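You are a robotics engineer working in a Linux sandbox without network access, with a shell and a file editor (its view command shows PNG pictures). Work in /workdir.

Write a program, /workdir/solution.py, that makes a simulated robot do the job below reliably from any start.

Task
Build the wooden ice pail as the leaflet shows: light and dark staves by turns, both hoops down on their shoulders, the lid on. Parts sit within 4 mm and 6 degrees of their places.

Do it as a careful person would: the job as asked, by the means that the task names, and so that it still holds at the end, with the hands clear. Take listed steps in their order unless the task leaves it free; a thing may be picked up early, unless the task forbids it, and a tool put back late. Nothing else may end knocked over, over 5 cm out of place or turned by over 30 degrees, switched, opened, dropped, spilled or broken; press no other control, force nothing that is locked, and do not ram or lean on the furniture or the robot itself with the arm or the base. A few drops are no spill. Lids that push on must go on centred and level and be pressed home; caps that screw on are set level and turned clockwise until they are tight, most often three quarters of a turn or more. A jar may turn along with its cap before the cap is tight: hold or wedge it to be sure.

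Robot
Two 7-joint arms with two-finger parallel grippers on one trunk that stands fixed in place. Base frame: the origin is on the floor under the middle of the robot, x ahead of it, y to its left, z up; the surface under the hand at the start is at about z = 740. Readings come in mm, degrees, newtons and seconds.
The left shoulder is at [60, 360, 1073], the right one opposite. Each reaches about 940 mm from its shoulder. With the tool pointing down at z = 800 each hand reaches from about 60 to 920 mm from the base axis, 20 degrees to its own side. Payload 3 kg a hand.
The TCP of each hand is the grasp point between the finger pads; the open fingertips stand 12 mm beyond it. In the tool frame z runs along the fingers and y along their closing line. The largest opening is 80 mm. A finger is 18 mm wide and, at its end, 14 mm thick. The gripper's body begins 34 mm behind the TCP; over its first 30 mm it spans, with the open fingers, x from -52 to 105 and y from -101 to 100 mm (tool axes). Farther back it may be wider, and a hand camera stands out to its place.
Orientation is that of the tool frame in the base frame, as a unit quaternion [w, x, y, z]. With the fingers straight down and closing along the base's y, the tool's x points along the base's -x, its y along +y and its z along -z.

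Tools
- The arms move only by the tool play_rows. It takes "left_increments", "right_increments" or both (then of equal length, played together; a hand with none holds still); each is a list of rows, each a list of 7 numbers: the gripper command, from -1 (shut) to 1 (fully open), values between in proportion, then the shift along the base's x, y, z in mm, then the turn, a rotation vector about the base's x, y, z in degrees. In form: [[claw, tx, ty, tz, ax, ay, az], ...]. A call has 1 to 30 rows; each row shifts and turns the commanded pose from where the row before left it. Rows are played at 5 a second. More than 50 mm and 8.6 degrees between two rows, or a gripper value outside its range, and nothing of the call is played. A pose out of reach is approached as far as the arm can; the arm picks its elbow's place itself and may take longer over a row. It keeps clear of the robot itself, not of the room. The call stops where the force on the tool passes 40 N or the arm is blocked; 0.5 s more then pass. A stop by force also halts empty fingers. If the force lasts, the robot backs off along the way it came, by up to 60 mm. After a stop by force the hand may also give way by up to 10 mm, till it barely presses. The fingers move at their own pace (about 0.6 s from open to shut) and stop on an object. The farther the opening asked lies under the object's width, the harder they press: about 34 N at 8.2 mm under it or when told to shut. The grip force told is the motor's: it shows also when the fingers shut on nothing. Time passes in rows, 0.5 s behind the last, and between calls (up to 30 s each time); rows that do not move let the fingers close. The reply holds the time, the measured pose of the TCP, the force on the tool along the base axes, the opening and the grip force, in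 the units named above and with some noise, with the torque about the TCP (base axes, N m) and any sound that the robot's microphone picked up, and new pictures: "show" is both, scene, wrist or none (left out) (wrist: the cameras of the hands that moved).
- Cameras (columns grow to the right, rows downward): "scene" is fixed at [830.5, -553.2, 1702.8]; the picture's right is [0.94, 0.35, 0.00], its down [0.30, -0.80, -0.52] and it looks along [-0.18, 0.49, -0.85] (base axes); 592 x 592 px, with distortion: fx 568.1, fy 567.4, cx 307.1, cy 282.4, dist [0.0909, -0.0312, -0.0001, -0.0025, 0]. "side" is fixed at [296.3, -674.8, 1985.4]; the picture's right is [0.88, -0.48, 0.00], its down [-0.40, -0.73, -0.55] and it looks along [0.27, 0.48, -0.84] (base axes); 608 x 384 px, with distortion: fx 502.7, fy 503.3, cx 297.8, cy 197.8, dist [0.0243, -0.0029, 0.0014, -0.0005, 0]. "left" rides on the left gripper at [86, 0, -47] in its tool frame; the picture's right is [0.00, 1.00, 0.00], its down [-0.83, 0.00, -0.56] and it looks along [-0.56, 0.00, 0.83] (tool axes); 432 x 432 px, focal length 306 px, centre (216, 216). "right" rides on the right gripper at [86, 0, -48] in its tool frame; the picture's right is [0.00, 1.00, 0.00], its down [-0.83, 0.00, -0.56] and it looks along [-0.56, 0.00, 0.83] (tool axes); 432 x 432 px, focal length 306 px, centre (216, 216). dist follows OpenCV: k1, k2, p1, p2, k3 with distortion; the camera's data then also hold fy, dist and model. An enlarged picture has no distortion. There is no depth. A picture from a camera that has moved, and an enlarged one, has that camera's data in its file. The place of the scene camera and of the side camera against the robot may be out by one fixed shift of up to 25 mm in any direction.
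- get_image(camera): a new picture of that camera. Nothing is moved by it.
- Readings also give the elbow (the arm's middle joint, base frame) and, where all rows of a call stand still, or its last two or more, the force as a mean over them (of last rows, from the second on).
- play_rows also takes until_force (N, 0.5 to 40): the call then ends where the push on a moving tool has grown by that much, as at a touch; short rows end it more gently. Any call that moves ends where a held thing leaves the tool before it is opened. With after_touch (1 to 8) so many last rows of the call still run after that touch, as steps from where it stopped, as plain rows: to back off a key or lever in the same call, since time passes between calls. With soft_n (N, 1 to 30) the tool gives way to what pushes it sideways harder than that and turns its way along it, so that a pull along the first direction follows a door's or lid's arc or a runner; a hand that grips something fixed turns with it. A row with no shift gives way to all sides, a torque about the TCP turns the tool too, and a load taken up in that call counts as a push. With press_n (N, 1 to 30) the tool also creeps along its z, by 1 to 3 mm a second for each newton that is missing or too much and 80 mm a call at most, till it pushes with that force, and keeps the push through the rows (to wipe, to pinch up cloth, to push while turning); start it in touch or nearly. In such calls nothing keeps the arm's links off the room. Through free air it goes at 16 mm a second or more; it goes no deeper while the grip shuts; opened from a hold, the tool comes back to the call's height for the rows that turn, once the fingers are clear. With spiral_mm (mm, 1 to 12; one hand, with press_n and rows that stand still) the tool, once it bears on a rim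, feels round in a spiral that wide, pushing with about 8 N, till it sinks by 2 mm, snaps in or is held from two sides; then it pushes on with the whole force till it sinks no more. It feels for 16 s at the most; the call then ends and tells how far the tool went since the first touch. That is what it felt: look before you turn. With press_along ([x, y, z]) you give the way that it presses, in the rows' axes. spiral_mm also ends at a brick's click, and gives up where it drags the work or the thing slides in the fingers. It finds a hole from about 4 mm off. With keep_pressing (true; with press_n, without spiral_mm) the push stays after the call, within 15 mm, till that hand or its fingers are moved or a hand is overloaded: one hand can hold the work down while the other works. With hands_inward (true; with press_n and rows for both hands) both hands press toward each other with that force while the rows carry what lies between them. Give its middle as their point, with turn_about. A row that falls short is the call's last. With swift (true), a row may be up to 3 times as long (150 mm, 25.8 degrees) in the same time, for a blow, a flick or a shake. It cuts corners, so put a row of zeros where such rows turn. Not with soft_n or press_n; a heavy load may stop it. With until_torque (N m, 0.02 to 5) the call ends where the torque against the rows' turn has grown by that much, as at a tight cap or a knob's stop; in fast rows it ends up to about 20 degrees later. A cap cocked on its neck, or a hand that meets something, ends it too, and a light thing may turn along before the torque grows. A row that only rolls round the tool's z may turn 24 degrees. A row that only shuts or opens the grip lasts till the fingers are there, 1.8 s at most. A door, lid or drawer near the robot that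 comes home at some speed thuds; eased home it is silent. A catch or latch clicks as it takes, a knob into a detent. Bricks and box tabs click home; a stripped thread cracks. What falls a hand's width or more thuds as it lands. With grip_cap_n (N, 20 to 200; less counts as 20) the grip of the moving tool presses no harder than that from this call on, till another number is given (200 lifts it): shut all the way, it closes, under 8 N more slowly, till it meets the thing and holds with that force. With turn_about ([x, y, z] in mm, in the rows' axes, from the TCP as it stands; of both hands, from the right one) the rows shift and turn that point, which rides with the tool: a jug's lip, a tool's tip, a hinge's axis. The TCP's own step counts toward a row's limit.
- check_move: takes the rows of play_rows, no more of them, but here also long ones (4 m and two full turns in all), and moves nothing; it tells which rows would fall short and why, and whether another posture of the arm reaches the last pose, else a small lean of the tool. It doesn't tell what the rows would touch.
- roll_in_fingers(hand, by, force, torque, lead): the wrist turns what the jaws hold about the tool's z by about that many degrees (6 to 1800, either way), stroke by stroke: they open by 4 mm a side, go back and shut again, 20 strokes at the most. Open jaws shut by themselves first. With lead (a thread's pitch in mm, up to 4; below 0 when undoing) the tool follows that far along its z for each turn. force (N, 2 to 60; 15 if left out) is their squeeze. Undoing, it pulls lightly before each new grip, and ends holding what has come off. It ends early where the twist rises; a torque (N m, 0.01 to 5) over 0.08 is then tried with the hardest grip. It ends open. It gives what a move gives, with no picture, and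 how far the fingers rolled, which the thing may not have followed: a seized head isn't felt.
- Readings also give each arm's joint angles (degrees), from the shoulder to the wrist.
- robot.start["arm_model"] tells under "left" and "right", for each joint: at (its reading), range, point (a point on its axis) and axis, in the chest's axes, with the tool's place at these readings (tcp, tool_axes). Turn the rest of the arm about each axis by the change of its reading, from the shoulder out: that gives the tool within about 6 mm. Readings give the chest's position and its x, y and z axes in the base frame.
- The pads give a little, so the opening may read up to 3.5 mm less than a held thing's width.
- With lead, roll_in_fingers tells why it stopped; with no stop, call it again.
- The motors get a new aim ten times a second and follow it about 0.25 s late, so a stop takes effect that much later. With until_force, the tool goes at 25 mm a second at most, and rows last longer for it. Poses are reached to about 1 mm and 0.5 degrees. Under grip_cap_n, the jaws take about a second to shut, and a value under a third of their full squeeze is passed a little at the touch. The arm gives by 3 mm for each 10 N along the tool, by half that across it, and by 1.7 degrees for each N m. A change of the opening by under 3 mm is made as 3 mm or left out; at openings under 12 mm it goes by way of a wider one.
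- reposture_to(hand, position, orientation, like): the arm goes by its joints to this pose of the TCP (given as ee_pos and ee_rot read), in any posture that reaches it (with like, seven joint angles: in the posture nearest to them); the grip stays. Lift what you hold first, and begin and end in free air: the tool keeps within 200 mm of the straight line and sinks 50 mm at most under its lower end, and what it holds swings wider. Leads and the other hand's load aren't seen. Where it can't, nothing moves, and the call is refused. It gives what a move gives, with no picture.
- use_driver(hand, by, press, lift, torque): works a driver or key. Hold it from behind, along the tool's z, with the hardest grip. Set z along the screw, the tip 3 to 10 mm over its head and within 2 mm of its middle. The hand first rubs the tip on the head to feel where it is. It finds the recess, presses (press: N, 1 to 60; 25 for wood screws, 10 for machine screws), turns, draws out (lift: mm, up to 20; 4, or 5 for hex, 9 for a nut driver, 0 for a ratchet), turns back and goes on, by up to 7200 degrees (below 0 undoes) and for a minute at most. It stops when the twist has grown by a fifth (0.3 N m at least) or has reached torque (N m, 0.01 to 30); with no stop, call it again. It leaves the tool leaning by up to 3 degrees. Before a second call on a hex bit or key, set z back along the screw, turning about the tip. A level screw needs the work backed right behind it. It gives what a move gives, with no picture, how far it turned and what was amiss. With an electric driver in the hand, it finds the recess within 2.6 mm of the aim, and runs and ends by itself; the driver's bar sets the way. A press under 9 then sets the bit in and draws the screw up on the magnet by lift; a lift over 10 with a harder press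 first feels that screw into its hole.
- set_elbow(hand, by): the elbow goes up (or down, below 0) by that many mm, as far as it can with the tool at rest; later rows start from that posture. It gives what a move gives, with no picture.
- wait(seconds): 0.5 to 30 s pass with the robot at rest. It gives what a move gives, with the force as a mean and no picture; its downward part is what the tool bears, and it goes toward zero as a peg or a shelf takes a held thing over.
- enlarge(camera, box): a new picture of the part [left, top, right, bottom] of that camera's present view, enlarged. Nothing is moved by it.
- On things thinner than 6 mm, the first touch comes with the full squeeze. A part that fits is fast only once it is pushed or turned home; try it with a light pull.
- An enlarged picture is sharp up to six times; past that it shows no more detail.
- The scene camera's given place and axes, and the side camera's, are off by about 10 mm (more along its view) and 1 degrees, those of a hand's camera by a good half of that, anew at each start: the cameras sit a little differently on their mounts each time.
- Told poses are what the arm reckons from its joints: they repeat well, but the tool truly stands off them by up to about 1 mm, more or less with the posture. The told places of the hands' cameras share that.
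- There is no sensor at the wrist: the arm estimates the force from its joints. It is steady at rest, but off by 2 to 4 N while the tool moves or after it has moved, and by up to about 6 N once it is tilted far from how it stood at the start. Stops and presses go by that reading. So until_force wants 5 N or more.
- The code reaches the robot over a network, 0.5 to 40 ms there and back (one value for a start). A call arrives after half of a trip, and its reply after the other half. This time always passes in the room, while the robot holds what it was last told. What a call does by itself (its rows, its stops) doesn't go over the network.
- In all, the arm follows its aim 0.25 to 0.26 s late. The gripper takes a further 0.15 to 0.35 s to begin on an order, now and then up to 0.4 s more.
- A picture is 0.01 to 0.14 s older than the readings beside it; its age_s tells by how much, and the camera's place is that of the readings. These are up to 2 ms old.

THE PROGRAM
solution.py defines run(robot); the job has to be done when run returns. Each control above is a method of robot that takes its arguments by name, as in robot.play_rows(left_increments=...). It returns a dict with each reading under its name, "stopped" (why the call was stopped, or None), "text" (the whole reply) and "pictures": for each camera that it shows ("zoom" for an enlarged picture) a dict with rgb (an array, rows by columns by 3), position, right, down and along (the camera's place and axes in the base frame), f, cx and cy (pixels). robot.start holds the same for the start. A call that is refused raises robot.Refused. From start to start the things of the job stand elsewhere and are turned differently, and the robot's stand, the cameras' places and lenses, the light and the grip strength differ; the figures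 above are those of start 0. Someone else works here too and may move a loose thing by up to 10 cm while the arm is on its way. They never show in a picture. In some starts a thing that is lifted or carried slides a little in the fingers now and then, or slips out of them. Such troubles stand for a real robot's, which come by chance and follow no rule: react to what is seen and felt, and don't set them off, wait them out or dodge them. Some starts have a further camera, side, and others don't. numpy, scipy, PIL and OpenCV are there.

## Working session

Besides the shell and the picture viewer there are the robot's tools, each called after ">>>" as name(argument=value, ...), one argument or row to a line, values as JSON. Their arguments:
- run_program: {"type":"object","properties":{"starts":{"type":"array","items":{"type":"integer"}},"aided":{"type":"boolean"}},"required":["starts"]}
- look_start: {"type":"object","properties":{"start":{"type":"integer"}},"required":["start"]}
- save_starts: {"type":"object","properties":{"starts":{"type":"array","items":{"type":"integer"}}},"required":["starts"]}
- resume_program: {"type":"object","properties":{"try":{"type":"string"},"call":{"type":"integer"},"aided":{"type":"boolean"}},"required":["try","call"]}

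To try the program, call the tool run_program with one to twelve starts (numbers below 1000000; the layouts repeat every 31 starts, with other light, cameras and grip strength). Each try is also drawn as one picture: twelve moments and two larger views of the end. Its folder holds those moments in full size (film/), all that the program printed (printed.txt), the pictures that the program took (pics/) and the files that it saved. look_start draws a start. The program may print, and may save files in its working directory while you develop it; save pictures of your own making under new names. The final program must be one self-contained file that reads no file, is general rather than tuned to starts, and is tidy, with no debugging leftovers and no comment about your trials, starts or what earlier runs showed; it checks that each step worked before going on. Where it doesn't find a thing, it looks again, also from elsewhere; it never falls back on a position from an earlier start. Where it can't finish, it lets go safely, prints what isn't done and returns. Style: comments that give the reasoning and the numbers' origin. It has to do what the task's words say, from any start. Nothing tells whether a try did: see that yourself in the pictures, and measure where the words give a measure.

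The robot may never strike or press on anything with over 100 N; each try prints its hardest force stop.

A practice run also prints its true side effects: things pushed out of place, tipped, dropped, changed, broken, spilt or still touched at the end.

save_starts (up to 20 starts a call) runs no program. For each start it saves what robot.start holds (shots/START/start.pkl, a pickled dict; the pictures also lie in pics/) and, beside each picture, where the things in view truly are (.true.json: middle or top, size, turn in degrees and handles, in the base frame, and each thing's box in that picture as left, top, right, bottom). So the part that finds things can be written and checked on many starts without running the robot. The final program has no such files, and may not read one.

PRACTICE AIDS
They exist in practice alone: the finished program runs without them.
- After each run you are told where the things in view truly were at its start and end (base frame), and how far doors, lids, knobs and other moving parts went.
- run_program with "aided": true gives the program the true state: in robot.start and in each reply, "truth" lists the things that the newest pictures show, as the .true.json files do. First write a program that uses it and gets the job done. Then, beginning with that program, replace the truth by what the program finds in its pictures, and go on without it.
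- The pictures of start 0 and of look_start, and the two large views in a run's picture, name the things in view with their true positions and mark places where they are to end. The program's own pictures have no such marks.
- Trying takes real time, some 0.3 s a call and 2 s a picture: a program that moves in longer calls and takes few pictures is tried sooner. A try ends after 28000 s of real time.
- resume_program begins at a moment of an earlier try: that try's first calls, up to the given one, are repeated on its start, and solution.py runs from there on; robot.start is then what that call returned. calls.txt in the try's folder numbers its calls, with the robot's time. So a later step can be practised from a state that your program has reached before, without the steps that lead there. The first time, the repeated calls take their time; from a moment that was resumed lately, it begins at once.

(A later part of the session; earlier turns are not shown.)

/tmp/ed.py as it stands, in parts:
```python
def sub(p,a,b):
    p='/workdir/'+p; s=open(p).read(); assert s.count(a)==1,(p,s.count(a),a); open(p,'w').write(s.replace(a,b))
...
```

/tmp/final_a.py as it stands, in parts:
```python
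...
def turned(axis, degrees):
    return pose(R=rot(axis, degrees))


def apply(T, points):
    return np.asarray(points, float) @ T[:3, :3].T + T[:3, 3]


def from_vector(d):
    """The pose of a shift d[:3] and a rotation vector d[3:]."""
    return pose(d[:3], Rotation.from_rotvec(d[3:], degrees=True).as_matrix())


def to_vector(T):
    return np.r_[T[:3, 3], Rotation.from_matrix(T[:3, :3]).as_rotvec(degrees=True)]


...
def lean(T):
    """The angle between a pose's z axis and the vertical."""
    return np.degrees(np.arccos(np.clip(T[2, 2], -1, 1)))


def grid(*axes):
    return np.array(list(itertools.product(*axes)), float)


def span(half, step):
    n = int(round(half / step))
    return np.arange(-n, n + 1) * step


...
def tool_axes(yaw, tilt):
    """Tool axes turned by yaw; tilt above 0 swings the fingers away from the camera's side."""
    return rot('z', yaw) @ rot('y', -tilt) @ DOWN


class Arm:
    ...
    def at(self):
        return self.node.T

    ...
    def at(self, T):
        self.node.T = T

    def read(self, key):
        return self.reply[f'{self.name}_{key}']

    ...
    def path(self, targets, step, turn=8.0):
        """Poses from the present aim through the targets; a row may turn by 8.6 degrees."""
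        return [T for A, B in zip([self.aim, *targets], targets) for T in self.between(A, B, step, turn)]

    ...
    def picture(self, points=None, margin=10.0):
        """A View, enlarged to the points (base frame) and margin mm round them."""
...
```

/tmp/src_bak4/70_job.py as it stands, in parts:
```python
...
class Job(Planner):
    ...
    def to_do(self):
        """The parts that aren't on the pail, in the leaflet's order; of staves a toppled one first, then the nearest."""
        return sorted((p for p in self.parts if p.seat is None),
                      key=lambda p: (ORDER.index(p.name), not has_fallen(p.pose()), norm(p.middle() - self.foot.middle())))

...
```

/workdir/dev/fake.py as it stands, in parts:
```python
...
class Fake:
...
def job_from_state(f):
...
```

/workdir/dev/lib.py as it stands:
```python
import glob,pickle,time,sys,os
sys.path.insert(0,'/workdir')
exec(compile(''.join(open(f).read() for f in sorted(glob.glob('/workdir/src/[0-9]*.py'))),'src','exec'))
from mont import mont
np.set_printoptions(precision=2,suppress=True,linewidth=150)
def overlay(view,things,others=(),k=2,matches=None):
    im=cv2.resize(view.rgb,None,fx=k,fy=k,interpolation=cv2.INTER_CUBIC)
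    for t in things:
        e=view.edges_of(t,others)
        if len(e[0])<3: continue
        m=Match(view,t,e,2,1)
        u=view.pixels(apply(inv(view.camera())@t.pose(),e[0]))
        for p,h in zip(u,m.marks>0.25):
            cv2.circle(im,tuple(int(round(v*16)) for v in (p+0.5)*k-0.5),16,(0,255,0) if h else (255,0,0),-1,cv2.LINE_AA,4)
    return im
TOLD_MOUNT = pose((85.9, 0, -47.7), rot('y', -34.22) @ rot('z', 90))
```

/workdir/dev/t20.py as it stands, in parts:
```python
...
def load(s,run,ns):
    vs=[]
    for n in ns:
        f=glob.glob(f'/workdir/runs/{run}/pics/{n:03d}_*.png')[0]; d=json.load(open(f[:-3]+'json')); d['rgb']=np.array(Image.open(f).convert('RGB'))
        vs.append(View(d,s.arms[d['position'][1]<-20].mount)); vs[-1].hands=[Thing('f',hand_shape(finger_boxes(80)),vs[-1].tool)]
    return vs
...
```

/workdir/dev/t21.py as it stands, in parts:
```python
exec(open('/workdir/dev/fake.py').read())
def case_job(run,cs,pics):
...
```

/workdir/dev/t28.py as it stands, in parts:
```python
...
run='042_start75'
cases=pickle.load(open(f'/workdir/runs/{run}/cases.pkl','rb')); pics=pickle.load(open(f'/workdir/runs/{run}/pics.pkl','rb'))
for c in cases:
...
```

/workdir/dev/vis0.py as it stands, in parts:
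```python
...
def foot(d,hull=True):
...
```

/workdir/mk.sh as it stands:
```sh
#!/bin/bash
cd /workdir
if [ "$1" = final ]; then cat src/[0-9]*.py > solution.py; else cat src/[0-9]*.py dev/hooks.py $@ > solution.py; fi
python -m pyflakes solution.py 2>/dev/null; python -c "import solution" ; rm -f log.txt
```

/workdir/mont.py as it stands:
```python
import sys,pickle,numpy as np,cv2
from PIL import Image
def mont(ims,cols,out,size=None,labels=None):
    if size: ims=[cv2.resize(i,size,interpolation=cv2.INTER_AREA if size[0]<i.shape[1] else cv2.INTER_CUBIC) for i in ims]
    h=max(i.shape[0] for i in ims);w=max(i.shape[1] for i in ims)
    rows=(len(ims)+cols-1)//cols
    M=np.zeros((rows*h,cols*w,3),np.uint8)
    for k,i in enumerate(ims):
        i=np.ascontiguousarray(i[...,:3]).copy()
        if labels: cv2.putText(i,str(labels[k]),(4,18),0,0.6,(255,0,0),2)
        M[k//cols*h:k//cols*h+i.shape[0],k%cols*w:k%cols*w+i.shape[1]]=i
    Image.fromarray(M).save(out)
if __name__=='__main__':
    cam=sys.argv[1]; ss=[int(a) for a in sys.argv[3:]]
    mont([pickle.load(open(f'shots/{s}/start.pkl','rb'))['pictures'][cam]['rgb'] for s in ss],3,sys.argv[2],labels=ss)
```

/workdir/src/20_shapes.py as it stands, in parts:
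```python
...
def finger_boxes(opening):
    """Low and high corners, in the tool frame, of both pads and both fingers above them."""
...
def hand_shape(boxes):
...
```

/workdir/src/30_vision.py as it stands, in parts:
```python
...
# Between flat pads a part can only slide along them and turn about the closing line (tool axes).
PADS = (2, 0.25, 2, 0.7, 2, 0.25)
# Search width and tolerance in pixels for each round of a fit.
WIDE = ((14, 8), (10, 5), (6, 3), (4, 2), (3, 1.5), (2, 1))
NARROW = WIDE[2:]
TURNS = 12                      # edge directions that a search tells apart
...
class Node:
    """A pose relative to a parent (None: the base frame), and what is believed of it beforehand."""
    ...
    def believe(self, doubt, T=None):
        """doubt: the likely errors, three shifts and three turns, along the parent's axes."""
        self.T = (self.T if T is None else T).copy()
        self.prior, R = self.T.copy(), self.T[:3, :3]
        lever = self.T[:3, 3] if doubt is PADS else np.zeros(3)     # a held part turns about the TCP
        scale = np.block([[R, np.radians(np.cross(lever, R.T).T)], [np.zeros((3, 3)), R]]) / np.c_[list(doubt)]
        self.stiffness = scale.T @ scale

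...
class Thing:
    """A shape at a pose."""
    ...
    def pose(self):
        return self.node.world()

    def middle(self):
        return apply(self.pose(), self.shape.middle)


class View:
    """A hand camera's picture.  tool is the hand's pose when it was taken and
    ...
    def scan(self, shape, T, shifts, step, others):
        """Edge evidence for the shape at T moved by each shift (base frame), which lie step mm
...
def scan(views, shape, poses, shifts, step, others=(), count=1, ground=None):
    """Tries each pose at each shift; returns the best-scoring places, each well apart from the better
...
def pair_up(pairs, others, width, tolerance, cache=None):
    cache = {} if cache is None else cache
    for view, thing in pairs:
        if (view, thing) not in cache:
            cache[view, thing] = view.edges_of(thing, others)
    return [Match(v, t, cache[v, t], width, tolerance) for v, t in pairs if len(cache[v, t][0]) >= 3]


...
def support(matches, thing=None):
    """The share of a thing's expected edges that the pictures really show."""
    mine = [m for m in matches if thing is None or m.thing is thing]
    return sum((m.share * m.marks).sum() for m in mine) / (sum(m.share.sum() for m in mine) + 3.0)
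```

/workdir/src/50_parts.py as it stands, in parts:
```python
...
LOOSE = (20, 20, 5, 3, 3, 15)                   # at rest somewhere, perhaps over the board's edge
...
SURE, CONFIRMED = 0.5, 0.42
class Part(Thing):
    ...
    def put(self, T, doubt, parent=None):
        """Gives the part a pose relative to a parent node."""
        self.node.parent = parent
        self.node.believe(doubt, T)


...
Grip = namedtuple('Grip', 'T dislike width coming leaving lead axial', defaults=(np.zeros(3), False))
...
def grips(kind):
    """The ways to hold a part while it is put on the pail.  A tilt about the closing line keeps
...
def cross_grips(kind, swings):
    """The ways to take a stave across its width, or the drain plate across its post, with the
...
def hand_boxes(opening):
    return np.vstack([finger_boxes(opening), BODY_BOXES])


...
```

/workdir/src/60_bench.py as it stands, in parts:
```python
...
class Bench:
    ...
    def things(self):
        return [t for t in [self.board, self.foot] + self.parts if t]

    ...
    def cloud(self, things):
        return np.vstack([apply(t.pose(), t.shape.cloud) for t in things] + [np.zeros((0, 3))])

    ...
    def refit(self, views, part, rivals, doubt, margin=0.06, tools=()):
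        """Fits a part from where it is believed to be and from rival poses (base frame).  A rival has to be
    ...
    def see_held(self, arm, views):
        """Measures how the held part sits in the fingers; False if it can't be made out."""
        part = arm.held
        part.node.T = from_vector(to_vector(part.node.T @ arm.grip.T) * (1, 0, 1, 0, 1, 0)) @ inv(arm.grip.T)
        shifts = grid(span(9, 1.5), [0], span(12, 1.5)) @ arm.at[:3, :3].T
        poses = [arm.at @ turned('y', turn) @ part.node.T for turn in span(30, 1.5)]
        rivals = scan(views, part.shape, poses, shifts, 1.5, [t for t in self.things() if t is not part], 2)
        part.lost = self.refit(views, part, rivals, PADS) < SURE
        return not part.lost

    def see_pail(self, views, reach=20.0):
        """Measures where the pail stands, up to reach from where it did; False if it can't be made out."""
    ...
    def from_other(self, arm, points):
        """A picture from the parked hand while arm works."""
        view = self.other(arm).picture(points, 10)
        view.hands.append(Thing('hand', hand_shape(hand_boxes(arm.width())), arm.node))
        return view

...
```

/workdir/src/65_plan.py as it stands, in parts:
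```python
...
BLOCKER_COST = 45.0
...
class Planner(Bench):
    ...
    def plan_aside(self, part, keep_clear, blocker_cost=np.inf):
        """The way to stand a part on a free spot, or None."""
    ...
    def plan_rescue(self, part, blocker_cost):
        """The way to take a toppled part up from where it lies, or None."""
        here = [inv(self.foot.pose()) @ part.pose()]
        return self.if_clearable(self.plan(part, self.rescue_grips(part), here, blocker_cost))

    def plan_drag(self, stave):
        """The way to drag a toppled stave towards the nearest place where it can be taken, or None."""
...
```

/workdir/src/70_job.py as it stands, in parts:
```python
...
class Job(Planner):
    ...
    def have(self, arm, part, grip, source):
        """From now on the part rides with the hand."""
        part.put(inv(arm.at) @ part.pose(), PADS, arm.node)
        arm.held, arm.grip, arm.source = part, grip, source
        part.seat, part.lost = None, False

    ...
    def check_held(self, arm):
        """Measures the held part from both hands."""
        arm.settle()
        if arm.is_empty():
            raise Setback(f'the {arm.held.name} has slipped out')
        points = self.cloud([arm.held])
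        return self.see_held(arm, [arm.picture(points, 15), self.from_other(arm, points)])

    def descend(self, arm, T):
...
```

```bash
cd /workdir && cp -r src /tmp/src_bak10 && cat dev/fake.py; cat /tmp/ed.py; cat dev/resume_t.py; ls dev; sed -n 160,180p runs/049_start112/log.txt | cut -c1-220
```

```text
exec(open('/workdir/dev/lib.py').read())
import json
class Fake:
    class Refused(Exception): pass
    start=pickle.load(open('/workdir/shots/0/start.pkl','rb'))
    def get_image(s,camera): return s.start
def job_from_state(f):
    s=Job(Fake()); st=pickle.load(open(f,'rb'))
    for a,T in zip(s.arms,st['mounts']): a.mount.T=T
    ts=[Part(n,k,T) for n,k,T,seat in st['things']]
    s.board,s.foot,s.parts=ts[0],ts[1],ts[2:]
    for t,(n,k,T,seat) in zip(ts,st['things']):
        t.seat=seat
        if seat is not None: t.put(seat,SEATED,s.foot.node)
    return s
Bench.make_way=lambda s,a:None
Arm.can_follow=lambda s,t:True
def truth(n):
    out={}
    for f in glob.glob(f'/workdir/shots/{n}/**/*.true.json',recursive=True):
        d=json.load(open(f)); d=d if isinstance(d,list) else d['things']
        for t in d:
            if 'centre' in t: out[(t['name'],round(t['centre'][0]),round(t['centre'][1]))]=t
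    return list(out.values())
def job_from_truth(n):
    s=Job(Fake()); ts=truth(n)
    L=sorted([t for t in ts if t['name']=='light stave'],key=lambda t:t['centre'][1]); yaw=L[0]['yaw']+90
    B=pose((*L[0]['centre'][:2],BOARD_Z),rot('z',yaw))@pose((115.5,-105,0))
    s.board=Part('board','board',B)
    for k,h in enumerate(HOLDERS): s.parts.append(Part('light stave' if k<4 else 'dark stave','stave',B@pose(h+(6.5,0,0),rot('z',180))))
    names={'pail foot':'foot','black hoop':'black hoop','brass hoop':'brass hoop','steel liner':'liner','drain plate':'drain plate','pail lid':'lid'}
    for t in ts:
        if t['name'] in names:
            k=names[t['name']]; y=t['yaw'] if k!='foot' else 15+wrap(t['yaw']-15,45)
            p=Part(k,k,pose((*t['centre'][:2],BOARD_Z),rot('z',y)))
            if k=='foot': s.foot=p
            else: s.parts.append(p)
    assert len(s.parts)==13,(n,len(s.parts))
    for a in s.arms: a.at=a.aim=pose((500,-330*a.side,1090),tool_axes(40*a.side,28))
    return s
def sub(p,a,b):
    p='/workdir/'+p; s=open(p).read(); assert s.count(a)==1,(p,s.count(a),a); open(p,'w').write(s.replace(a,b))
def between(p,a,b,new):
    p='/workdir/'+p; s=open(p).read(); i=s.index(a); j=s.index(b,i) if b else len(s); open(p,'w').write(s[:i]+new+s[j:])
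def _resume(s):
    st = pickle.load(open('STATEFILE', 'rb'))
    for a, T, c in zip(s.arms, st['mounts'], st['claws']): a.mount.T = T; a.claw = c
    ts = [Part(n, k, T) for n, k, T, seat in st['things']]
    s.board, s.foot, s.parts = ts[0], ts[1], ts[2:]
    for t, (n, k, T, seat) in zip(ts, st['things']):
        t.seat = seat
        if seat is not None: t.put(seat, SEATED, s.foot.node)
Job.survey = _resume
dl.py
droop.py
drop.py
drop1.py
drop2.py
drop3.py
drop4.py
ex1.py
ex2.py
ex3.py
exlib.py
exp_drag.py
exp_hoop.py
fake.py
falls0.pkl
falls1.pkl
fit2.py
fit3.py
fitdim.py
foot.pkl
hooks.py
ik.py
lib.py
lint.py
ofalls0.pkl
ofalls1.pkl
plot.py
reach.py
resume.py
resume_t.py
short.py
stats.py
t1.py
t10.py
t11.py
t2.py
t20.py
t21.py
t22.py
t23.py
t24.py
t25.py
t26.py
t27.py
t28.py
t3.py
t30.py
t31.py
t32.py
t4.py
t5.py
t6.py
t7.py
t8.py
t9.py
vis0.py
x.py
x1.py
[ 247 t 492.0]      took liner w 2.9 f 32.7 inhand [-0.13 -0.37  0.24 -0.14  0.05  0.05] [] F [0.6, 1.6, 1.2]
[ 253 t 498.6]       check held False [-0.13  0.    0.24  0.    0.05  0.  ] [0.5, 0.5] w 2.9
[ 256 t 510.9]       STOP  row 14 (left hand): the force on the tool changed by as much as  [-0.8, -0.1, 2.7] [734.1, 175.7, 852.3] w 2.9 []
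[ 261 t 518.8]      set down
[ 261 t 518.8]    set aside liner [775.78 150.95 748.05  -0.17   0.12  -0.1 ] []
[ 261 t 518.8]  set aside light stave [605.42  38.34 762.7   78.91  66.12 -75.78] []
[ 261 t 518.8] === add light stave
[ 261 t 518.8]   ASIDE light stave [595.32 -15.97 753.61] lean 93
[ 262 t 518.8]    plan light stave left dislike 12 slot 77 [605.42  38.34] yaw -100>-100 tilt 12>12 stretch 547 547 []
[ 266 t 526.4]     look light stave True [605.29  40.58 764.04  79.98  65.25 -75.89] [0.82, 0.81, 0.81, 0.69, 0.3, 0.31, 0.82]
[ 270 t 533.7]     look light stave True [605.42  40.93 764.32  80.14  65.68 -75.72] [0.82, 0.7, 0.2, 0.27, 0.83]
[ 274 t 540.2]    took light stave w 50.8 f 32.4 inhand [ 1.3  -0.1  -1.42  0.55 -0.   -0.11] [] F [-3.1, -1.2, 4.9]
[ 276 t 544.4]    hand over from left [-1.8  -0.09  8.78  0.   75.    0.  ] to [  8.1   0.  101.5 180.   -0.    0. ]
[ 278 t 548.0]     swung left True [650.38 137.12 997.  ] [-7.4, 18.8, 18.9, 113.5, 59.6, 55.1, -118.8] [238.0, 356.0, 1347.0]
[ 281 t 552.5]     swung right True [ 650.36  -27.82 1062.39] [20.5, 17.4, -0.7, 105.6, 64.2, 56.5, -108.2] [222.0, -300.0, 1350.2]
[ 284 t 553.5]     check held False [ 1.3  -0.   -1.42  0.   -0.    0.  ] [0.15, 0.25, 0.21] w 50.2
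[ 286 t 556.3]     SETBACK in hand_over the light stave is not seen in the fingers []
[ 287 t 557.0]  put back
[ 288 t 559.1]   plan none light stave
[ 288 t 559.1]   plan none light stave
[ 288 t 559.1]   plan none light stave
```

```bash
cd /workdir && cat dev/lib.py && python - <<'E'
exec(open('/tmp/ed.py').read())
sub('src/30_vision.py',"""PADS = (2, 0.25, 2, 0.7, 2, 0.25)
""","""PADS = (2, 0.25, 2, 0.7, 2, 0.25)
# Across its width a stave is held by two edges only, and may roll about its length as well.
EDGEWISE = (2, 1, 2, 5, 2, 5)
""")
sub('src/30_vision.py',"""lever = self.T[:3, 3] if doubt is PADS else np.zeros(3)     # a held part turns about the TCP""",
"""lever = self.T[:3, 3] if doubt in (PADS, EDGEWISE) else np.zeros(3)     # a held part turns about the TCP""")
sub('src/60_bench.py',"""        shifts = grid(span(9, 1.5), [0], span(12, 1.5)) @ arm.at[:3, :3].T
        poses = [arm.at @ turned('y', turn) @ part.node.T for turn in span(30, 1.5)]
        rivals = scan(views, part.shape, poses, shifts, 1.5, [t for t in self.things() if t is not part], 2)
        part.lost = self.refit(views, part, rivals, PADS) < SURE
""","""        shifts = grid(span(9, 1.5), [0], span(12, 1.5)) @ arm.at[:3, :3].T
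        doubt, rolls = (EDGEWISE, span(12, 4)) if arm.grip.width > 40 else (PADS, [0])
        poses = [arm.at @ turned('y', turn) @ from_vector((0, 0, 0, *roll * part.node.T[:3, 2])) @ part.node.T
                 for turn, roll in grid(span(30, 1.5), rolls)]
        rivals = scan(views, part.shape, poses, shifts, 1.5, [t for t in self.things() if t is not part], 2)
        part.lost = self.refit(views, part, rivals, doubt) < SURE
""")
E
./mk.sh
cat > dev/t33.py <<'E'
exec(open('/workdir/dev/fake.py').read())
import time,sys
for run in sys.argv[1:]:
    cases=pickle.load(open(f'/workdir/runs/{run}/cases.pkl','rb')); pics=pickle.load(open(f'/workdir/runs/{run}/pics.pkl','rb'))
    held=[c for c in cases if c['tag']=='held']
    for a,b in zip(held[::2],held[1::2]):
        s=Job(Fake()); ts=[Part(n,k,T) for n,k,T,seat in a['things']]; s.board,s.foot,s.parts=ts[0],ts[1],ts[2:]
        part=ts[a['subject']]; arm=[x for x in s.arms if x.name==a['arm']][0]; arm.at=a['tool']; w=a['width']
        if w<40 and part.kind!='liner': continue
        G=inv(part.pose())@arm.at
        ways=cross_grips('stave',span(135,15)) if w>40 else list(grips('liner'))
        g=min(ways,key=lambda g:norm(to_vector(inv(g.T)@G)))
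        s.have(arm,part,g,None)
        vs=[]
        for c in (a,b):
            v=View(pics[c['pic']][1],c['tool'],Node(c['mount'])); v.hands=[Thing('fingers',hand_shape(finger_boxes(c['width'])),v.tool)]; vs.append(v)
        vs[1].hands.append(Thing('hand',hand_shape(hand_boxes(w)),arm.node))
        t=time.time(); r=s.see_held(arm,vs)
        ms=pair_up([(v,part) for v in vs],s.things(),2,1)
        print(run,a['n'],part.name,r,np.round(to_vector(part.node.T@g.T),1),[round(support([m]),2) for m in ms],round(support(ms),2),'%.1fs'%(time.time()-t))
E
OMP_NUM_THREADS=1 python dev/t33.py 049_start112 049_start114 049_start115 049_start110 049_start116 049_start117
```

```text
import glob,pickle,time,sys,os
sys.path.insert(0,'/workdir')
exec(compile(''.join(open(f).read() for f in sorted(glob.glob('/workdir/src/[0-9]*.py'))),'src','exec'))
from mont import mont
np.set_printoptions(precision=2,suppress=True,linewidth=150)
def overlay(view,things,others=(),k=2,matches=None):
    im=cv2.resize(view.rgb,None,fx=k,fy=k,interpolation=cv2.INTER_CUBIC)
    for t in things:
        e=view.edges_of(t,others)
        if len(e[0])<3: continue
        m=Match(view,t,e,2,1)
        u=view.pixels(apply(inv(view.camera())@t.pose(),e[0]))
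        for p,h in zip(u,m.marks>0.25):
            cv2.circle(im,tuple(int(round(v*16)) for v in (p+0.5)*k-0.5),16,(0,255,0) if h else (255,0,0),-1,cv2.LINE_AA,4)
    return im
TOLD_MOUNT = pose((85.9, 0, -47.7), rot('y', -34.22) @ rot('z', 90))
049_start112 252 liner False [-0.1  0.   0.2  0.   0.   0. ] [np.float64(0.4), np.float64(0.15)] 0.23 0.8s
049_start112 283 light stave False [ 4.   0.  10.7  0.  -0.   0. ] [np.float64(0.2), np.float64(0.06)] 0.11 2.3s
049_start112 342 light stave True [-0.9  0.4 14.1  6.1  5.1  1.4] [np.float64(0.34), np.float64(0.61)] 0.51 2.4s
049_start112 439 light stave False [-3.4 -0.   8.9 -0.   0.1 -0. ] [np.float64(0.54), np.float64(0.16)] 0.34 2.8s
049_start112 500 light stave False [-1.  -0.  11.3  0.   0.  -0. ] [np.float64(0.27), np.float64(0.07)] 0.16 2.5s
049_start112 559 light stave False [-3.9  0.   8.6 -0.   0.3 -0. ] [np.float64(0.45), np.float64(0.16)] 0.3 2.6s
049_start114 257 light stave False [-0.7  0.   0.7  0.   0.2  0. ] [np.float64(0.35), np.float64(0.13)] 0.21 2.4s
049_start114 323 light stave True [ 0.7  1.6  3.1 -0.  -0.2 -0.2] [np.float64(0.27), np.float64(0.77)] 0.61 2.4s
049_start114 327 light stave False [-83.6   0.  220.6   0.   -7.1   0. ] [np.float64(0.01), np.float64(0.12)] 0.04 2.8s
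049_start114 344 light stave False [-291.6    0.   267.2    0.    -2.2    0. ] [] 0.0 1.3s
049_start114 485 dark stave False [-181.9    0.   205.8    0.    -3.6    0. ] [np.float64(0.08)] 0.08 2.2s
049_start114 513 dark stave False [-149.6    0.   189.8    0.    -3.5    0. ] [np.float64(0.18)] 0.18 2.6s
049_start114 541 drain plate True [-69.1  25.6 142.2   0.   -1.7  -0. ] [np.float64(0.71)] 0.71 1.2s
049_start114 572 light stave False [-378.5    0.   310.8    0.    -5.6    0. ] [] 0.0 0.3s
049_start114 709 dark stave False [-457.7    0.   350.2    0.    11.4    0. ] [] 0.0 0.0s
049_start114 736 liner False [-170.3    0.   189.9    0.    -1.7    0. ] [np.float64(0.28), np.float64(0.13)] 0.22 3.9s
049_start114 767 dark stave True [ -0.7   0.3 105.6   0.6   0.2  -0.3] [np.float64(0.7), np.float64(0.07)] 0.65 2.6s
049_start114 826 dark stave True [ -0.3   0.4 106.1   0.7  -0.3   0.3] [np.float64(0.7), np.float64(0.15)] 0.55 3.1s
049_start114 886 dark stave True [ -1.1   0.4 108.9   0.3   0.4  -0.2] [np.float64(0.64), np.float64(0.25)] 0.55 3.1s
049_start114 946 dark stave True [  1.9   1.2 107.    0.5  -1.9   2.7] [np.float64(0.81), np.float64(0.11)] 0.57 3.2s
049_start114 1006 dark stave True [ -0.8  -0.2 107.5   0.7   0.3  -0.3] [np.float64(0.65), np.float64(0.72)] 0.69 3.1s
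049_start114 1024 dark stave True [ 1.4  0.3  2.6 -0.3 -0.1  0.2] [np.float64(0.52), np.float64(0.67)] 0.6 2.3s
049_start114 1160 dark stave True [ 1.8 -0.4 11.7 -0.1  0.3  0.3] [np.float64(0.07), np.float64(0.84)] 0.54 2.6s
049_start114 1164 dark stave False [ 169.2   -0.  -199.9   -0.     7.9    0. ] [] 0.0 1.9s
049_start115 172 light stave True [ 1.5 -0.2  8.3  0.   0.4  0.5] [np.float64(0.79), np.float64(0.59)] 0.68 2.3s
049_start115 176 light stave False [ 165.2    0.  -388.     0.     7.3   -0. ] [] 0.0 0.0s
049_start115 192 light stave False [-579.6    0.   418.7    0.   -14.7    0. ] [] 0.0 0.5s
049_start115 369 dark stave False [-388.4    0.   316.2    0.    -2.1    0. ] [] 0.0 0.7s
049_start115 396 dark stave True [-240.8   21.7  129.7    0.6  -20.7   -6.1] [np.float64(0.67)] 0.67 2.3s
049_start115 427 light stave True [  0.5  -0.3 109.4   0.7  -0.7  -0.4] [np.float64(0.45), np.float64(0.79)] 0.63 3.0s
049_start115 445 light stave True [-1.5 -0.1  1.1 -0.1  0.5 -0.1] [np.float64(0.47), np.float64(0.76)] 0.62 2.1s
049_start115 621 dark stave True [-4.8 -0.3  9.7 -0.8  6.5 -0.4] [np.float64(0.72), np.float64(0.55)] 0.64 2.7s
049_start115 625 dark stave True [ 15.5  -0.1  -2.3   0.2 -23.1  -0.5] [np.float64(0.54)] 0.54 1.3s
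049_start110 166 liner True [-0.4 -0.  -0.1  0.6  0.3 -0.1] [np.float64(0.34), np.float64(0.58)] 0.51 1.2s
049_start110 239 light stave True [ 2.6 -0.1  9.6  1.5  2.8  1. ] [np.float64(0.73), np.float64(0.6)] 0.65 2.2s
049_start110 243 light stave False [  71.8    0.  -318.4   -0.     2.5   -0. ] [] 0.0 0.0s
049_start110 259 light stave False [-533.6    0.   395.    -0.    -0.9    0. ] [] 0.0 0.9s
049_start110 395 liner False [-436.1    0.   336.9    0.    -2.2    0. ] [] 0.0 1.1s
049_start110 500 light stave True [-32.1  -0.8  80.4   0.7   0.6   1.1] [np.float64(0.81), np.float64(0.81)] 0.82 2.5s
049_start110 518 light stave True [ 1.4  0.1 -0.5 -1.7 -5.4 -1.9] [np.float64(0.65), np.float64(0.74)] 0.72 2.1s
049_start116 211 light stave True [ 0.1 -0.   8.  -0.1 -1.2 -0.9] [np.float64(0.74), np.float64(0.6)] 0.67 2.5s
049_start116 215 light stave True [ 35.7  -2.7 -14.6  -2.6   0.6  -3.3] [np.float64(0.68), np.float64(0.51)] 0.65 2.2s
049_start117 172 light stave True [ 1.5 -0.7  7.8  0.1  1.3 -2.3] [np.float64(0.7), np.float64(0.55)] 0.62 2.4s
049_start117 176 light stave True [ 43.8   0.2 -27.8  -0.6 -22.2   0.8] [np.float64(0.48)] 0.48 0.7s
```

```bash
cd /workdir && cat > dev/t33.py <<'E'
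exec(open('/workdir/dev/fake.py').read())
import time,sys
run=sys.argv[1]; ims=[]
cases=pickle.load(open(f'/workdir/runs/{run}/cases.pkl','rb')); pics=pickle.load(open(f'/workdir/runs/{run}/pics.pkl','rb'))
held={c['n']:c for c in cases if c['tag']=='held'}
SURE=float(os.environ.get('SURE',0.0))
for n in map(int,sys.argv[2:]):
        a,b=held[n],held[n+1]
        s=Job(Fake()); ts=[Part(n,k,T) for n,k,T,seat in a['things']]; s.board,s.foot,s.parts=ts[0],ts[1],ts[2:]
        part=ts[a['subject']]; arm=[x for x in s.arms if x.name==a['arm']][0]; arm.at=a['tool']; w=a['width']
        G=inv(part.pose())@arm.at
        g=Grip(G,0,w,0,0)
        s.have(arm,part,g,None)
        vs=[]
        for c in (a,b):
            v=View(pics[c['pic']][1],c['tool'],Node(c['mount'])); v.hands=[Thing('fingers',hand_shape(finger_boxes(c['width'])),v.tool)]; vs.append(v)
        vs[1].hands.append(Thing('hand',hand_shape(hand_boxes(w)),arm.node))
        t=time.time(); r=s.see_held(arm,vs)
        ms=pair_up([(v,part) for v in vs],s.things(),2,1)
        print(run,a['n'],part.name,r,np.round(to_vector(part.node.T@g.T),1),[float(round(support([m]),2)) for m in ms],round(support(ms),2),'%.1fs'%(time.time()-t))
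        ims+=[overlay(v,[part],s.things(),k=1.5)[::-1,::-1] for v in vs]
mont(ims,4,'/workdir/v/a.png',size=(400,400))
E
OMP_NUM_THREADS=1 python dev/t33.py 049_start112 283 342 439 500 559 252
```

```text
049_start112 283 light stave True [-1.7  2.2  1.5  7.4 -5.4 -1.5] [0.54, 0.41] 0.46 2.5s
049_start112 342 light stave True [0.3 1.5 4.1 6.1 5.  1.4] [0.35, 0.6] 0.51 2.6s
049_start112 439 light stave True [-1.9  0.   0.4 -0.   1.   0.2] [0.7, 0.26] 0.48 2.9s
049_start112 500 light stave True [  0.6   0.7   5.7 -12.    4.5  -4. ] [0.25, 0.41] 0.35 2.6s
049_start112 559 light stave True [-2.7 -0.4  1.  -0.7  2.   0.3] [0.65, 0.31] 0.48 2.9s
049_start112 252 liner True [ 0.5 -0.4 -1.3 -0.1 -0.3  0. ] [0.6, 0.44] 0.5 0.8s
```

View /workdir/v/a.png

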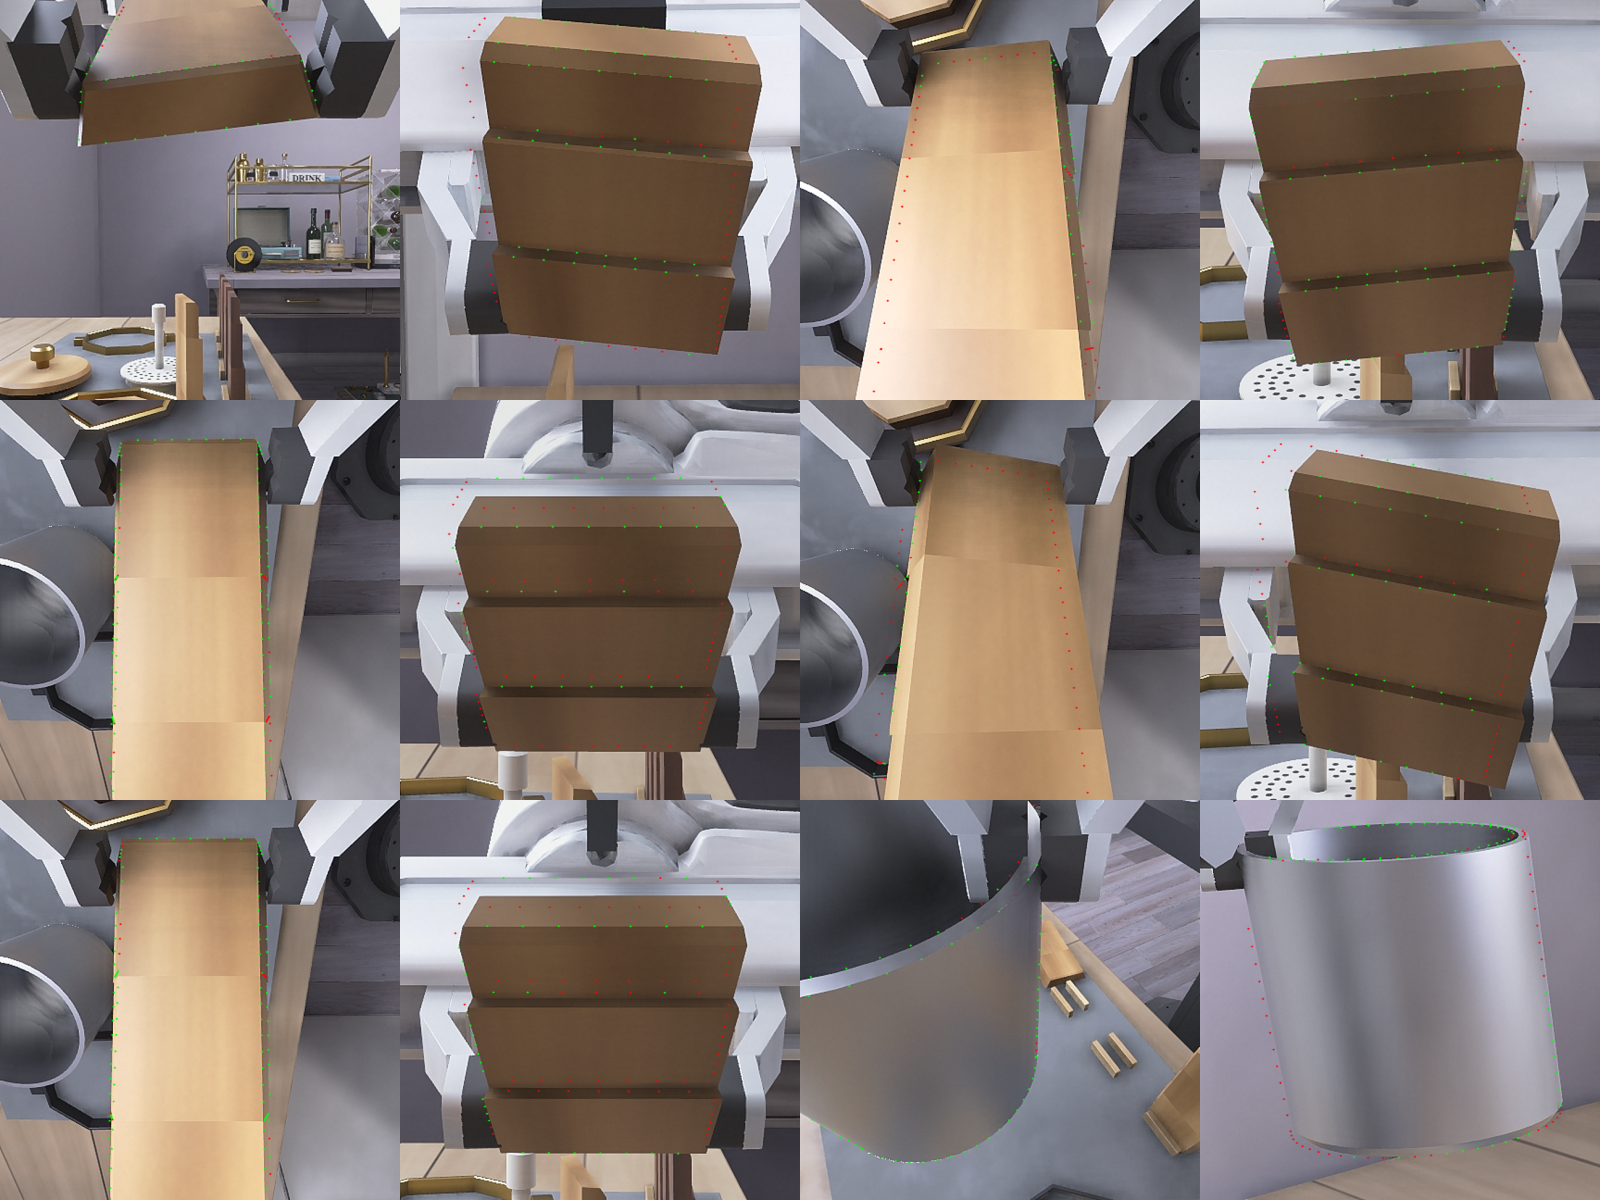

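```bash
cd /workdir && python - <<'E'
exec(open('/tmp/ed.py').read())
sub('src/30_vision.py',"EDGEWISE = (2, 1, 2, 5, 2, 5)","EDGEWISE = (2, 2, 2, 5, 2, 5)")
sub('src/60_bench.py',"""        shifts = grid(span(9, 1.5), [0], span(12, 1.5)) @ arm.at[:3, :3].T
        doubt, rolls = (EDGEWISE, span(12, 4)) if arm.grip.width > 40 else (PADS, [0])
""","""        doubt, across, rolls = (EDGEWISE, span(3, 3), span(12, 4)) if arm.grip.width > 40 else (PADS, [0], [0])
        shifts = grid(span(9, 1.5), across, span(12, 1.5)) @ arm.at[:3, :3].T
""")
s=open('dev/t33.py').read()
s=s.replace("""        t=time.time(); r=s.see_held(arm,vs)
""","""        T0=part.node.T.copy()
        for some in (vs,vs[:1],vs[1:]):
          part.node.T=T0.copy(); t=time.time(); r=s.see_held(arm,some)
""").replace("        ms=pair_up","          ms=pair_up").replace("        print(run","          print(run").replace("part.name,r,","part.name,len(some),")
open('dev/t33.py','w').write(s)
E
OMP_NUM_THREADS=1 python dev/t33.py 049_start112 283 342 439 500 559 252; OMP_NUM_THREADS=1 python dev/t33.py 049_start114 257 323
```

```text
049_start112 283 light stave 2 [-2.4  2.7  2.1  6.  -5.1 -3. ] [0.51, 0.79] 0.73 3.8s
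049_start112 283 light stave 1 [-1.7  2.   1.7  5.7 -4.7 -2.9] [0.92, 0.15] 0.38 1.1s
049_start112 283 light stave 1 [-2.8  2.8  1.9  5.9 -4.8 -2.9] [0.3, 0.88] 0.72 1.7s
049_start112 342 light stave 2 [-2.9  1.4  2.4  5.9  5.7  1.8] [0.3, 0.75] 0.56 4.1s
049_start112 342 light stave 1 [-1.2  2.   0.9  5.5  5.5  2.1] [0.79, 0.15] 0.43 1.5s
049_start112 342 light stave 1 [-2.5  1.2  2.5  5.8  5.6  1.9] [0.23, 0.83] 0.57 1.6s
049_start112 439 light stave 2 [-1.9  0.   0.4 -0.   1.   0.2] [0.7, 0.26] 0.48 4.3s
049_start112 439 light stave 1 [-1.3  0.   0.1  0.   0.3  0.3] [0.74, 0.12] 0.42 1.7s
049_start112 439 light stave 1 [-2.6 -1.3  2.   0.1 -0.1  0.1] [0.14, 0.85] 0.52 1.5s
049_start112 500 light stave 2 [ -1.5  -5.1   6.1 -13.4   5.1  -2.2] [0.21, 0.48] 0.38 4.0s
049_start112 500 light stave 1 [ -3.8  -3.7   3.4 -10.9   6.1  -3.2] [0.58, 0.07] 0.3 1.6s
049_start112 500 light stave 1 [ -3.7  -5.    4.9 -12.2   5.4  -3.8] [0.06, 0.86] 0.51 1.6s
049_start112 559 light stave 2 [-2.7 -0.4  1.  -0.7  2.   0.3] [0.65, 0.31] 0.48 4.4s
049_start112 559 light stave 1 [-1.  -0.1  0.3 -0.3  0.4  0.4] [0.73, 0.18] 0.45 1.7s
049_start112 559 light stave 1 [-2.  -1.1  2.2 -0.1 -0.1  0.2] [0.21, 0.82] 0.53 1.6s
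049_start112 252 liner 2 [ 0.5 -0.4 -1.3 -0.1 -0.3  0. ] [0.6, 0.44] 0.5 0.9s
049_start112 252 liner 1 [-0.  -0.4 -0.6  0.1 -0.1 -0. ] [0.68, 0.24] 0.39 0.3s
049_start112 252 liner 1 [ 0.2  0.8 -1.4  0.1  0.2 -0. ] [0.28, 0.67] 0.55 0.3s
049_start114 257 light stave 2 [0.6 1.7 0.2 0.7 0.  0.2] [0.25, 0.45] 0.39 3.9s
049_start114 257 light stave 1 [ 0.4 -0.2  0.3  0.4 -0.2  0.4] [0.63, 0.1] 0.28 1.2s
049_start114 257 light stave 1 [ 1.5  1.8  1.8  0.2 -0.2  0.4] [0.14, 0.79] 0.58 1.8s
049_start114 323 light stave 2 [-0.   0.2  0.   0.1  0.  -0. ] [0.27, 0.76] 0.61 3.8s
049_start114 323 light stave 1 [-0.8 -1.8  0.3 -0.1  0.8 -0.7] [0.62, 0.11] 0.28 1.2s
049_start114 323 light stave 1 [ 0.2  0.2  0.4  0.1 -0.  -0.1] [0.22, 0.77] 0.59 1.7s
```

```bash
cd /workdir && python - <<'E'
exec(open('/tmp/ed.py').read())
sub('src/70_job.py','''        """Measures the held part from both hands."""
''','''        """Measures the held part from both hands; from one alone if the arms' reckonings, with
        no pail in the pictures to line them up by, differ too much for one pose to fit both."""
''')
sub('src/70_job.py',"""        return self.see_held(arm, [arm.picture(points, 15), self.from_other(arm, points)])
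""","""        own, other = arm.picture(points, 15), self.from_other(arm, points)
        return any(self.see_held(arm, views) for views in ([own, other], [other], [own]))
""")
E
for n in 110 116 117; do ls runs/049_start$n/state*.pkl | tr '\n' ' '; echo; grep -n "no way to move" runs/049_start$n/log.txt | head -2; done
cat > dev/t34.py <<'E'
exec(open('/workdir/dev/fake.py').read())
for n in (110,116,117):
    f=sorted(glob.glob(f'/workdir/runs/049_start{n}/state*.pkl'))[-1]
    s=job_from_state(f)
    for a in s.arms: a.at=a.aim=pose((500,-330*a.side,1090),tool_axes(40*a.side,28))
    st=s.to_do()[0]; print(n,f[-8:],st.name,st.middle(),lean(st.pose()),st.pose()[2,0],'foot',s.foot.middle())
    tree=KDTree(s.cloud([st]))
    d=sorted([(round(tree.query(s.cloud([p]))[0].min(),1),p.name,p) for p in s.things()[1:] if p is not st],key=lambda e:e[0])
    print([(float(a),b) for a,b,_ in d[:5]])
    nb=[p for a,b,p in d if p.seat is None and p is not s.foot][0]
    t=time.time(); pl=s.plan_aside(nb,s.cloud([st])); print(' aside',nb.name,pl and (pl.arm.name,(s.foot.pose()@pl.place)[:3,3]),time.time()-t)
    if pl:
        nb.put(s.foot.pose()@pl.place,LOOSE)
        t=time.time(); r=s.plan_rescue(st,BLOCKER_COST); print(' rescue',r and [b.name for b in r.blockers],time.time()-t)
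        t=time.time(); r=s.plan_drag(st); print(' drag',r and (apply(s.foot.pose()@r.place,st.shape.middle),[b.name for b in r.blockers]),time.time()-t)
E
OMP_NUM_THREADS=1 python dev/t34.py
```

```text
runs/049_start110/state0043.pkl runs/049_start110/state0079.pkl runs/049_start110/state0107.pkl runs/049_start110/state0148.pkl runs/049_start110/state0175.pkl runs/049_start110/state0216.pkl runs/049_start110/state0267.pkl runs/049_start110/state0301.pkl runs/049_start110/state0335.pkl runs/049_start110/state0376.pkl runs/049_start110/state0403.pkl runs/049_start110/state0442.pkl runs/049_start110/state0475.pkl runs/049_start110/state0527.pkl runs/049_start110/state0561.pkl runs/049_start110/state0595.pkl runs/049_start110/state0636.pkl runs/049_start110/state0656.pkl runs/049_start110/state0676.pkl runs/049_start110/state0696.pkl runs/049_start110/state0716.pkl runs/049_start110/state0736.pkl runs/049_start110/state0756.pkl runs/049_start110/state0776.pkl runs/049_start110/state0796.pkl runs/049_start110/state0816.pkl runs/049_start110/state0836.pkl runs/049_start110/state0856.pkl runs/049_start110/state0876.pkl 
329:[ 636 t1164.2]    SETBACK in set_aside no way to move the dark stave []
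354:[ 656 t1219.5]    SETBACK in set_aside no way to move the dark stave [0.86, 0.76, 0.82, 0.85, 0.83, 0.76, 0.83, 0.73]
runs/049_start116/state0043.pkl runs/049_start116/state0079.pkl runs/049_start116/state0107.pkl runs/049_start116/state0148.pkl runs/049_start116/state0189.pkl runs/049_start116/state0239.pkl runs/049_start116/state0273.pkl runs/049_start116/state0307.pkl runs/049_start116/state0347.pkl runs/049_start116/state0388.pkl runs/049_start116/state0408.pkl runs/049_start116/state0428.pkl runs/049_start116/state0448.pkl runs/049_start116/state0468.pkl runs/049_start116/state0488.pkl runs/049_start116/state0508.pkl runs/049_start116/state0528.pkl runs/049_start116/state0548.pkl runs/049_start116/state0568.pkl runs/049_start116/state0588.pkl runs/049_start116/state0608.pkl 
208:[ 388 t 717.6]    SETBACK in set_aside no way to move the light stave []
229:[ 408 t 772.6]    SETBACK in set_aside no way to move the light stave [0.81, 0.81, 0.84, 0.89, '..', 0.81, 0.83, 0.85, 0.76]
runs/049_start117/state0043.pkl runs/049_start117/state0079.pkl runs/049_start117/state0107.pkl runs/049_start117/state0148.pkl runs/049_start117/state0200.pkl runs/049_start117/state0234.pkl runs/049_start117/state0268.pkl runs/049_start117/state0310.pkl runs/049_start117/state0330.pkl runs/049_start117/state0350.pkl runs/049_start117/state0370.pkl runs/049_start117/state0390.pkl runs/049_start117/state0410.pkl runs/049_start117/state0430.pkl runs/049_start117/state0450.pkl runs/049_start117/state0470.pkl runs/049_start117/state0490.pkl runs/049_start117/state0510.pkl runs/049_start117/state0530.pkl runs/049_start117/state0550.pkl 
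148:[ 310 t 507.6]    SETBACK in set_aside no way to move the light stave []
169:[ 330 t 562.4]    SETBACK in set_aside no way to move the light stave [0.83, 0.81, 0.84, 0.87, '..', 0.81, 0.82, 0.85, 0.77]
110 0876.pkl dark stave [ 715.67 -178.03  760.78] 90.11873441718777 0.9604185343808039 foot [690.44 -79.59 763.52]
[(0.8, 'drain plate'), (4.0, 'foot'), (7.7, 'light stave'), (31.7, 'lid'), (43.6, 'light stave')]
 aside drain plate ('right', array([ 624.38, -267.66,  760.24])) 3.105564832687378
 rescue None 0.7083826065063477
 drag None 30.825763463974
116 0608.pkl light stave [728.06 -75.36 762.18] 90.4408283693561 0.9599715516312469 foot [729.89  23.47 764.86]
[(1.7, 'foot'), (1.7, 'drain plate'), (5.8, 'light stave'), (11.5, 'light stave'), (15.2, 'lid')]
 aside drain plate ('right', array([ 708.71, -175.65,  748.47])) 3.082233190536499
 rescue None 0.41324305534362793
 drag None 25.025156259536743
117 0550.pkl light stave [703.15 -91.41 764.37] 91.76821497324302 0.9371700814760378 foot [726.36  12.61 763.79]
[(3.1, 'foot'), (3.1, 'drain plate'), (5.7, 'light stave'), (11.6, 'dark stave'), (31.1, 'light stave')]
 aside drain plate ('right', array([619.89, 119.43, 760.68])) 3.338456392288208
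 rescue None 2.121385097503662
 drag None 0.030304670333862305
```

```bash
cd /workdir && diff -r /tmp/src_bak10 src; cat dev/t31.py
```

```text
diff -r /tmp/src_bak10/30_vision.py src/30_vision.py
7a8,9
> # Across its width a stave is held by two edges only, and may roll about its length as well.
> EDGEWISE = (2, 2, 2, 5, 2, 5)
35c37
<         lever = self.T[:3, 3] if doubt is PADS else np.zeros(3)     # a held part turns about the TCP
---
>         lever = self.T[:3, 3] if doubt in (PADS, EDGEWISE) else np.zeros(3)     # a held part turns about the TCP
diff -r /tmp/src_bak10/60_bench.py src/60_bench.py
345,346c345,348
<         shifts = grid(span(9, 1.5), [0], span(12, 1.5)) @ arm.at[:3, :3].T
<         poses = [arm.at @ turned('y', turn) @ part.node.T for turn in span(30, 1.5)]
---
>         doubt, across, rolls = (EDGEWISE, span(3, 3), span(12, 4)) if arm.grip.width > 40 else (PADS, [0], [0])
>         shifts = grid(span(9, 1.5), across, span(12, 1.5)) @ arm.at[:3, :3].T
>         poses = [arm.at @ turned('y', turn) @ from_vector((0, 0, 0, *roll * part.node.T[:3, 2])) @ part.node.T
>                  for turn, roll in grid(span(30, 1.5), rolls)]
348c350
<         part.lost = self.refit(views, part, rivals, PADS) < SURE
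---
>         part.lost = self.refit(views, part, rivals, doubt) < SURE
diff -r /tmp/src_bak10/70_job.py src/70_job.py
82c82,83
<         """Measures the held part from both hands."""
---
>         """Measures the held part from both hands; from one alone if the arms' reckonings, with
>         no pail in the pictures to line them up by, differ too much for one pose to fit both."""
87c88,89
<         return self.see_held(arm, [arm.picture(points, 15), self.from_other(arm, points)])
---
>         own, other = arm.picture(points, 15), self.from_other(arm, points)
>         return any(self.see_held(arm, views) for views in ([own, other], [other], [own]))
exec(open('/workdir/dev/t11.py').read().rsplit("if __name__=='__main__':",1)[0])
def _shove(s,pl):
    p=pl.part; T=s.foot.pose()@pl.place; d=T[:3,3]-p.pose()[:3,3]
    g=Ground([t for t in s.things() if t is not p]); best=None; mid=apply(T,p.shape.middle); h=heading(T[:3,2]); face=0 if T[2,0]<0 else 180
    for tip in np.arange(56.25,125,3.75):
        U=pose(mid,rot('z',h)@rot('y',tip)@rot('z',face))@pose(-p.shape.middle)
        P=apply(U,p.shape.cloud); U=raised(U,(g.firm[tuple(g.cells(P).T)]-P[:,2]).max()); z=apply(U,(5.6,0,49))[2]
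        if best is None or z<best[0]: best=(z,U)
    OUT.append('SHOVE[%s way %.0f rel %.0f tilt %.0f dz %.0f]'%(pl.arm.name[0],heading(d),wrap(heading(d)-h),180-lean(p.pose()@pl.grip.T),best[1][2,3]-T[2,3])); p.put(best[1],LOOSE)
Job.drag=_shove
cs=falls()
L=[-1,0,7,31,35,37,44,50,51,54,60,67,68,83,94,108,143,147,155,156,170,178,188,193]
for i in [int(a) for a in sys.argv[2:]] or L[int(sys.argv[1])::2]:
    if i<0:
        s=job_from_state('/workdir/runs/045_start110/state0089.pkl'); p=s.to_do()[0]
        for a in s.arms: a.at=a.aim=pose((500,-330*a.side,1090),tool_axes(40*a.side,28))
    else: s,p=job_of_fall(cs[i])
    t=time.time(); print(i,go(s,lambda:p.seat is not None),'%.0fs'%(time.time()-t),flush=True)
```

```bash
cd /workdir && for n in 110 116 117; do ls runs/049_start$n/o*survey* | tail -6 | tr '\n' ' '; echo; done; python - <<'E'
import sys,glob; sys.path.insert(0,'/workdir')
from mont import *
fs=[]
for n in (110,116,117):
    fs+=sorted(glob.glob(f'/workdir/runs/049_start{n}/o*survey*'))[-6:][1::2]
mont([np.array(Image.open(f).convert('RGB')) for f in fs],3,'/workdir/v/a.png',size=(480,480))
E
```

```text
runs/049_start110/o0861_survey.jpg runs/049_start110/o0864_survey.jpg runs/049_start110/o0868_survey.jpg runs/049_start110/o0871_survey.jpg runs/049_start110/o0873_survey.jpg runs/049_start110/o0876_survey.jpg 
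runs/049_start116/o0593_survey.jpg runs/049_start116/o0596_survey.jpg runs/049_start116/o0600_survey.jpg runs/049_start116/o0603_survey.jpg runs/049_start116/o0605_survey.jpg runs/049_start116/o0608_survey.jpg 
runs/049_start117/o0535_survey.jpg runs/049_start117/o0538_survey.jpg runs/049_start117/o0542_survey.jpg runs/049_start117/o0545_survey.jpg runs/049_start117/o0547_survey.jpg runs/049_start117/o0550_survey.jpg 
```

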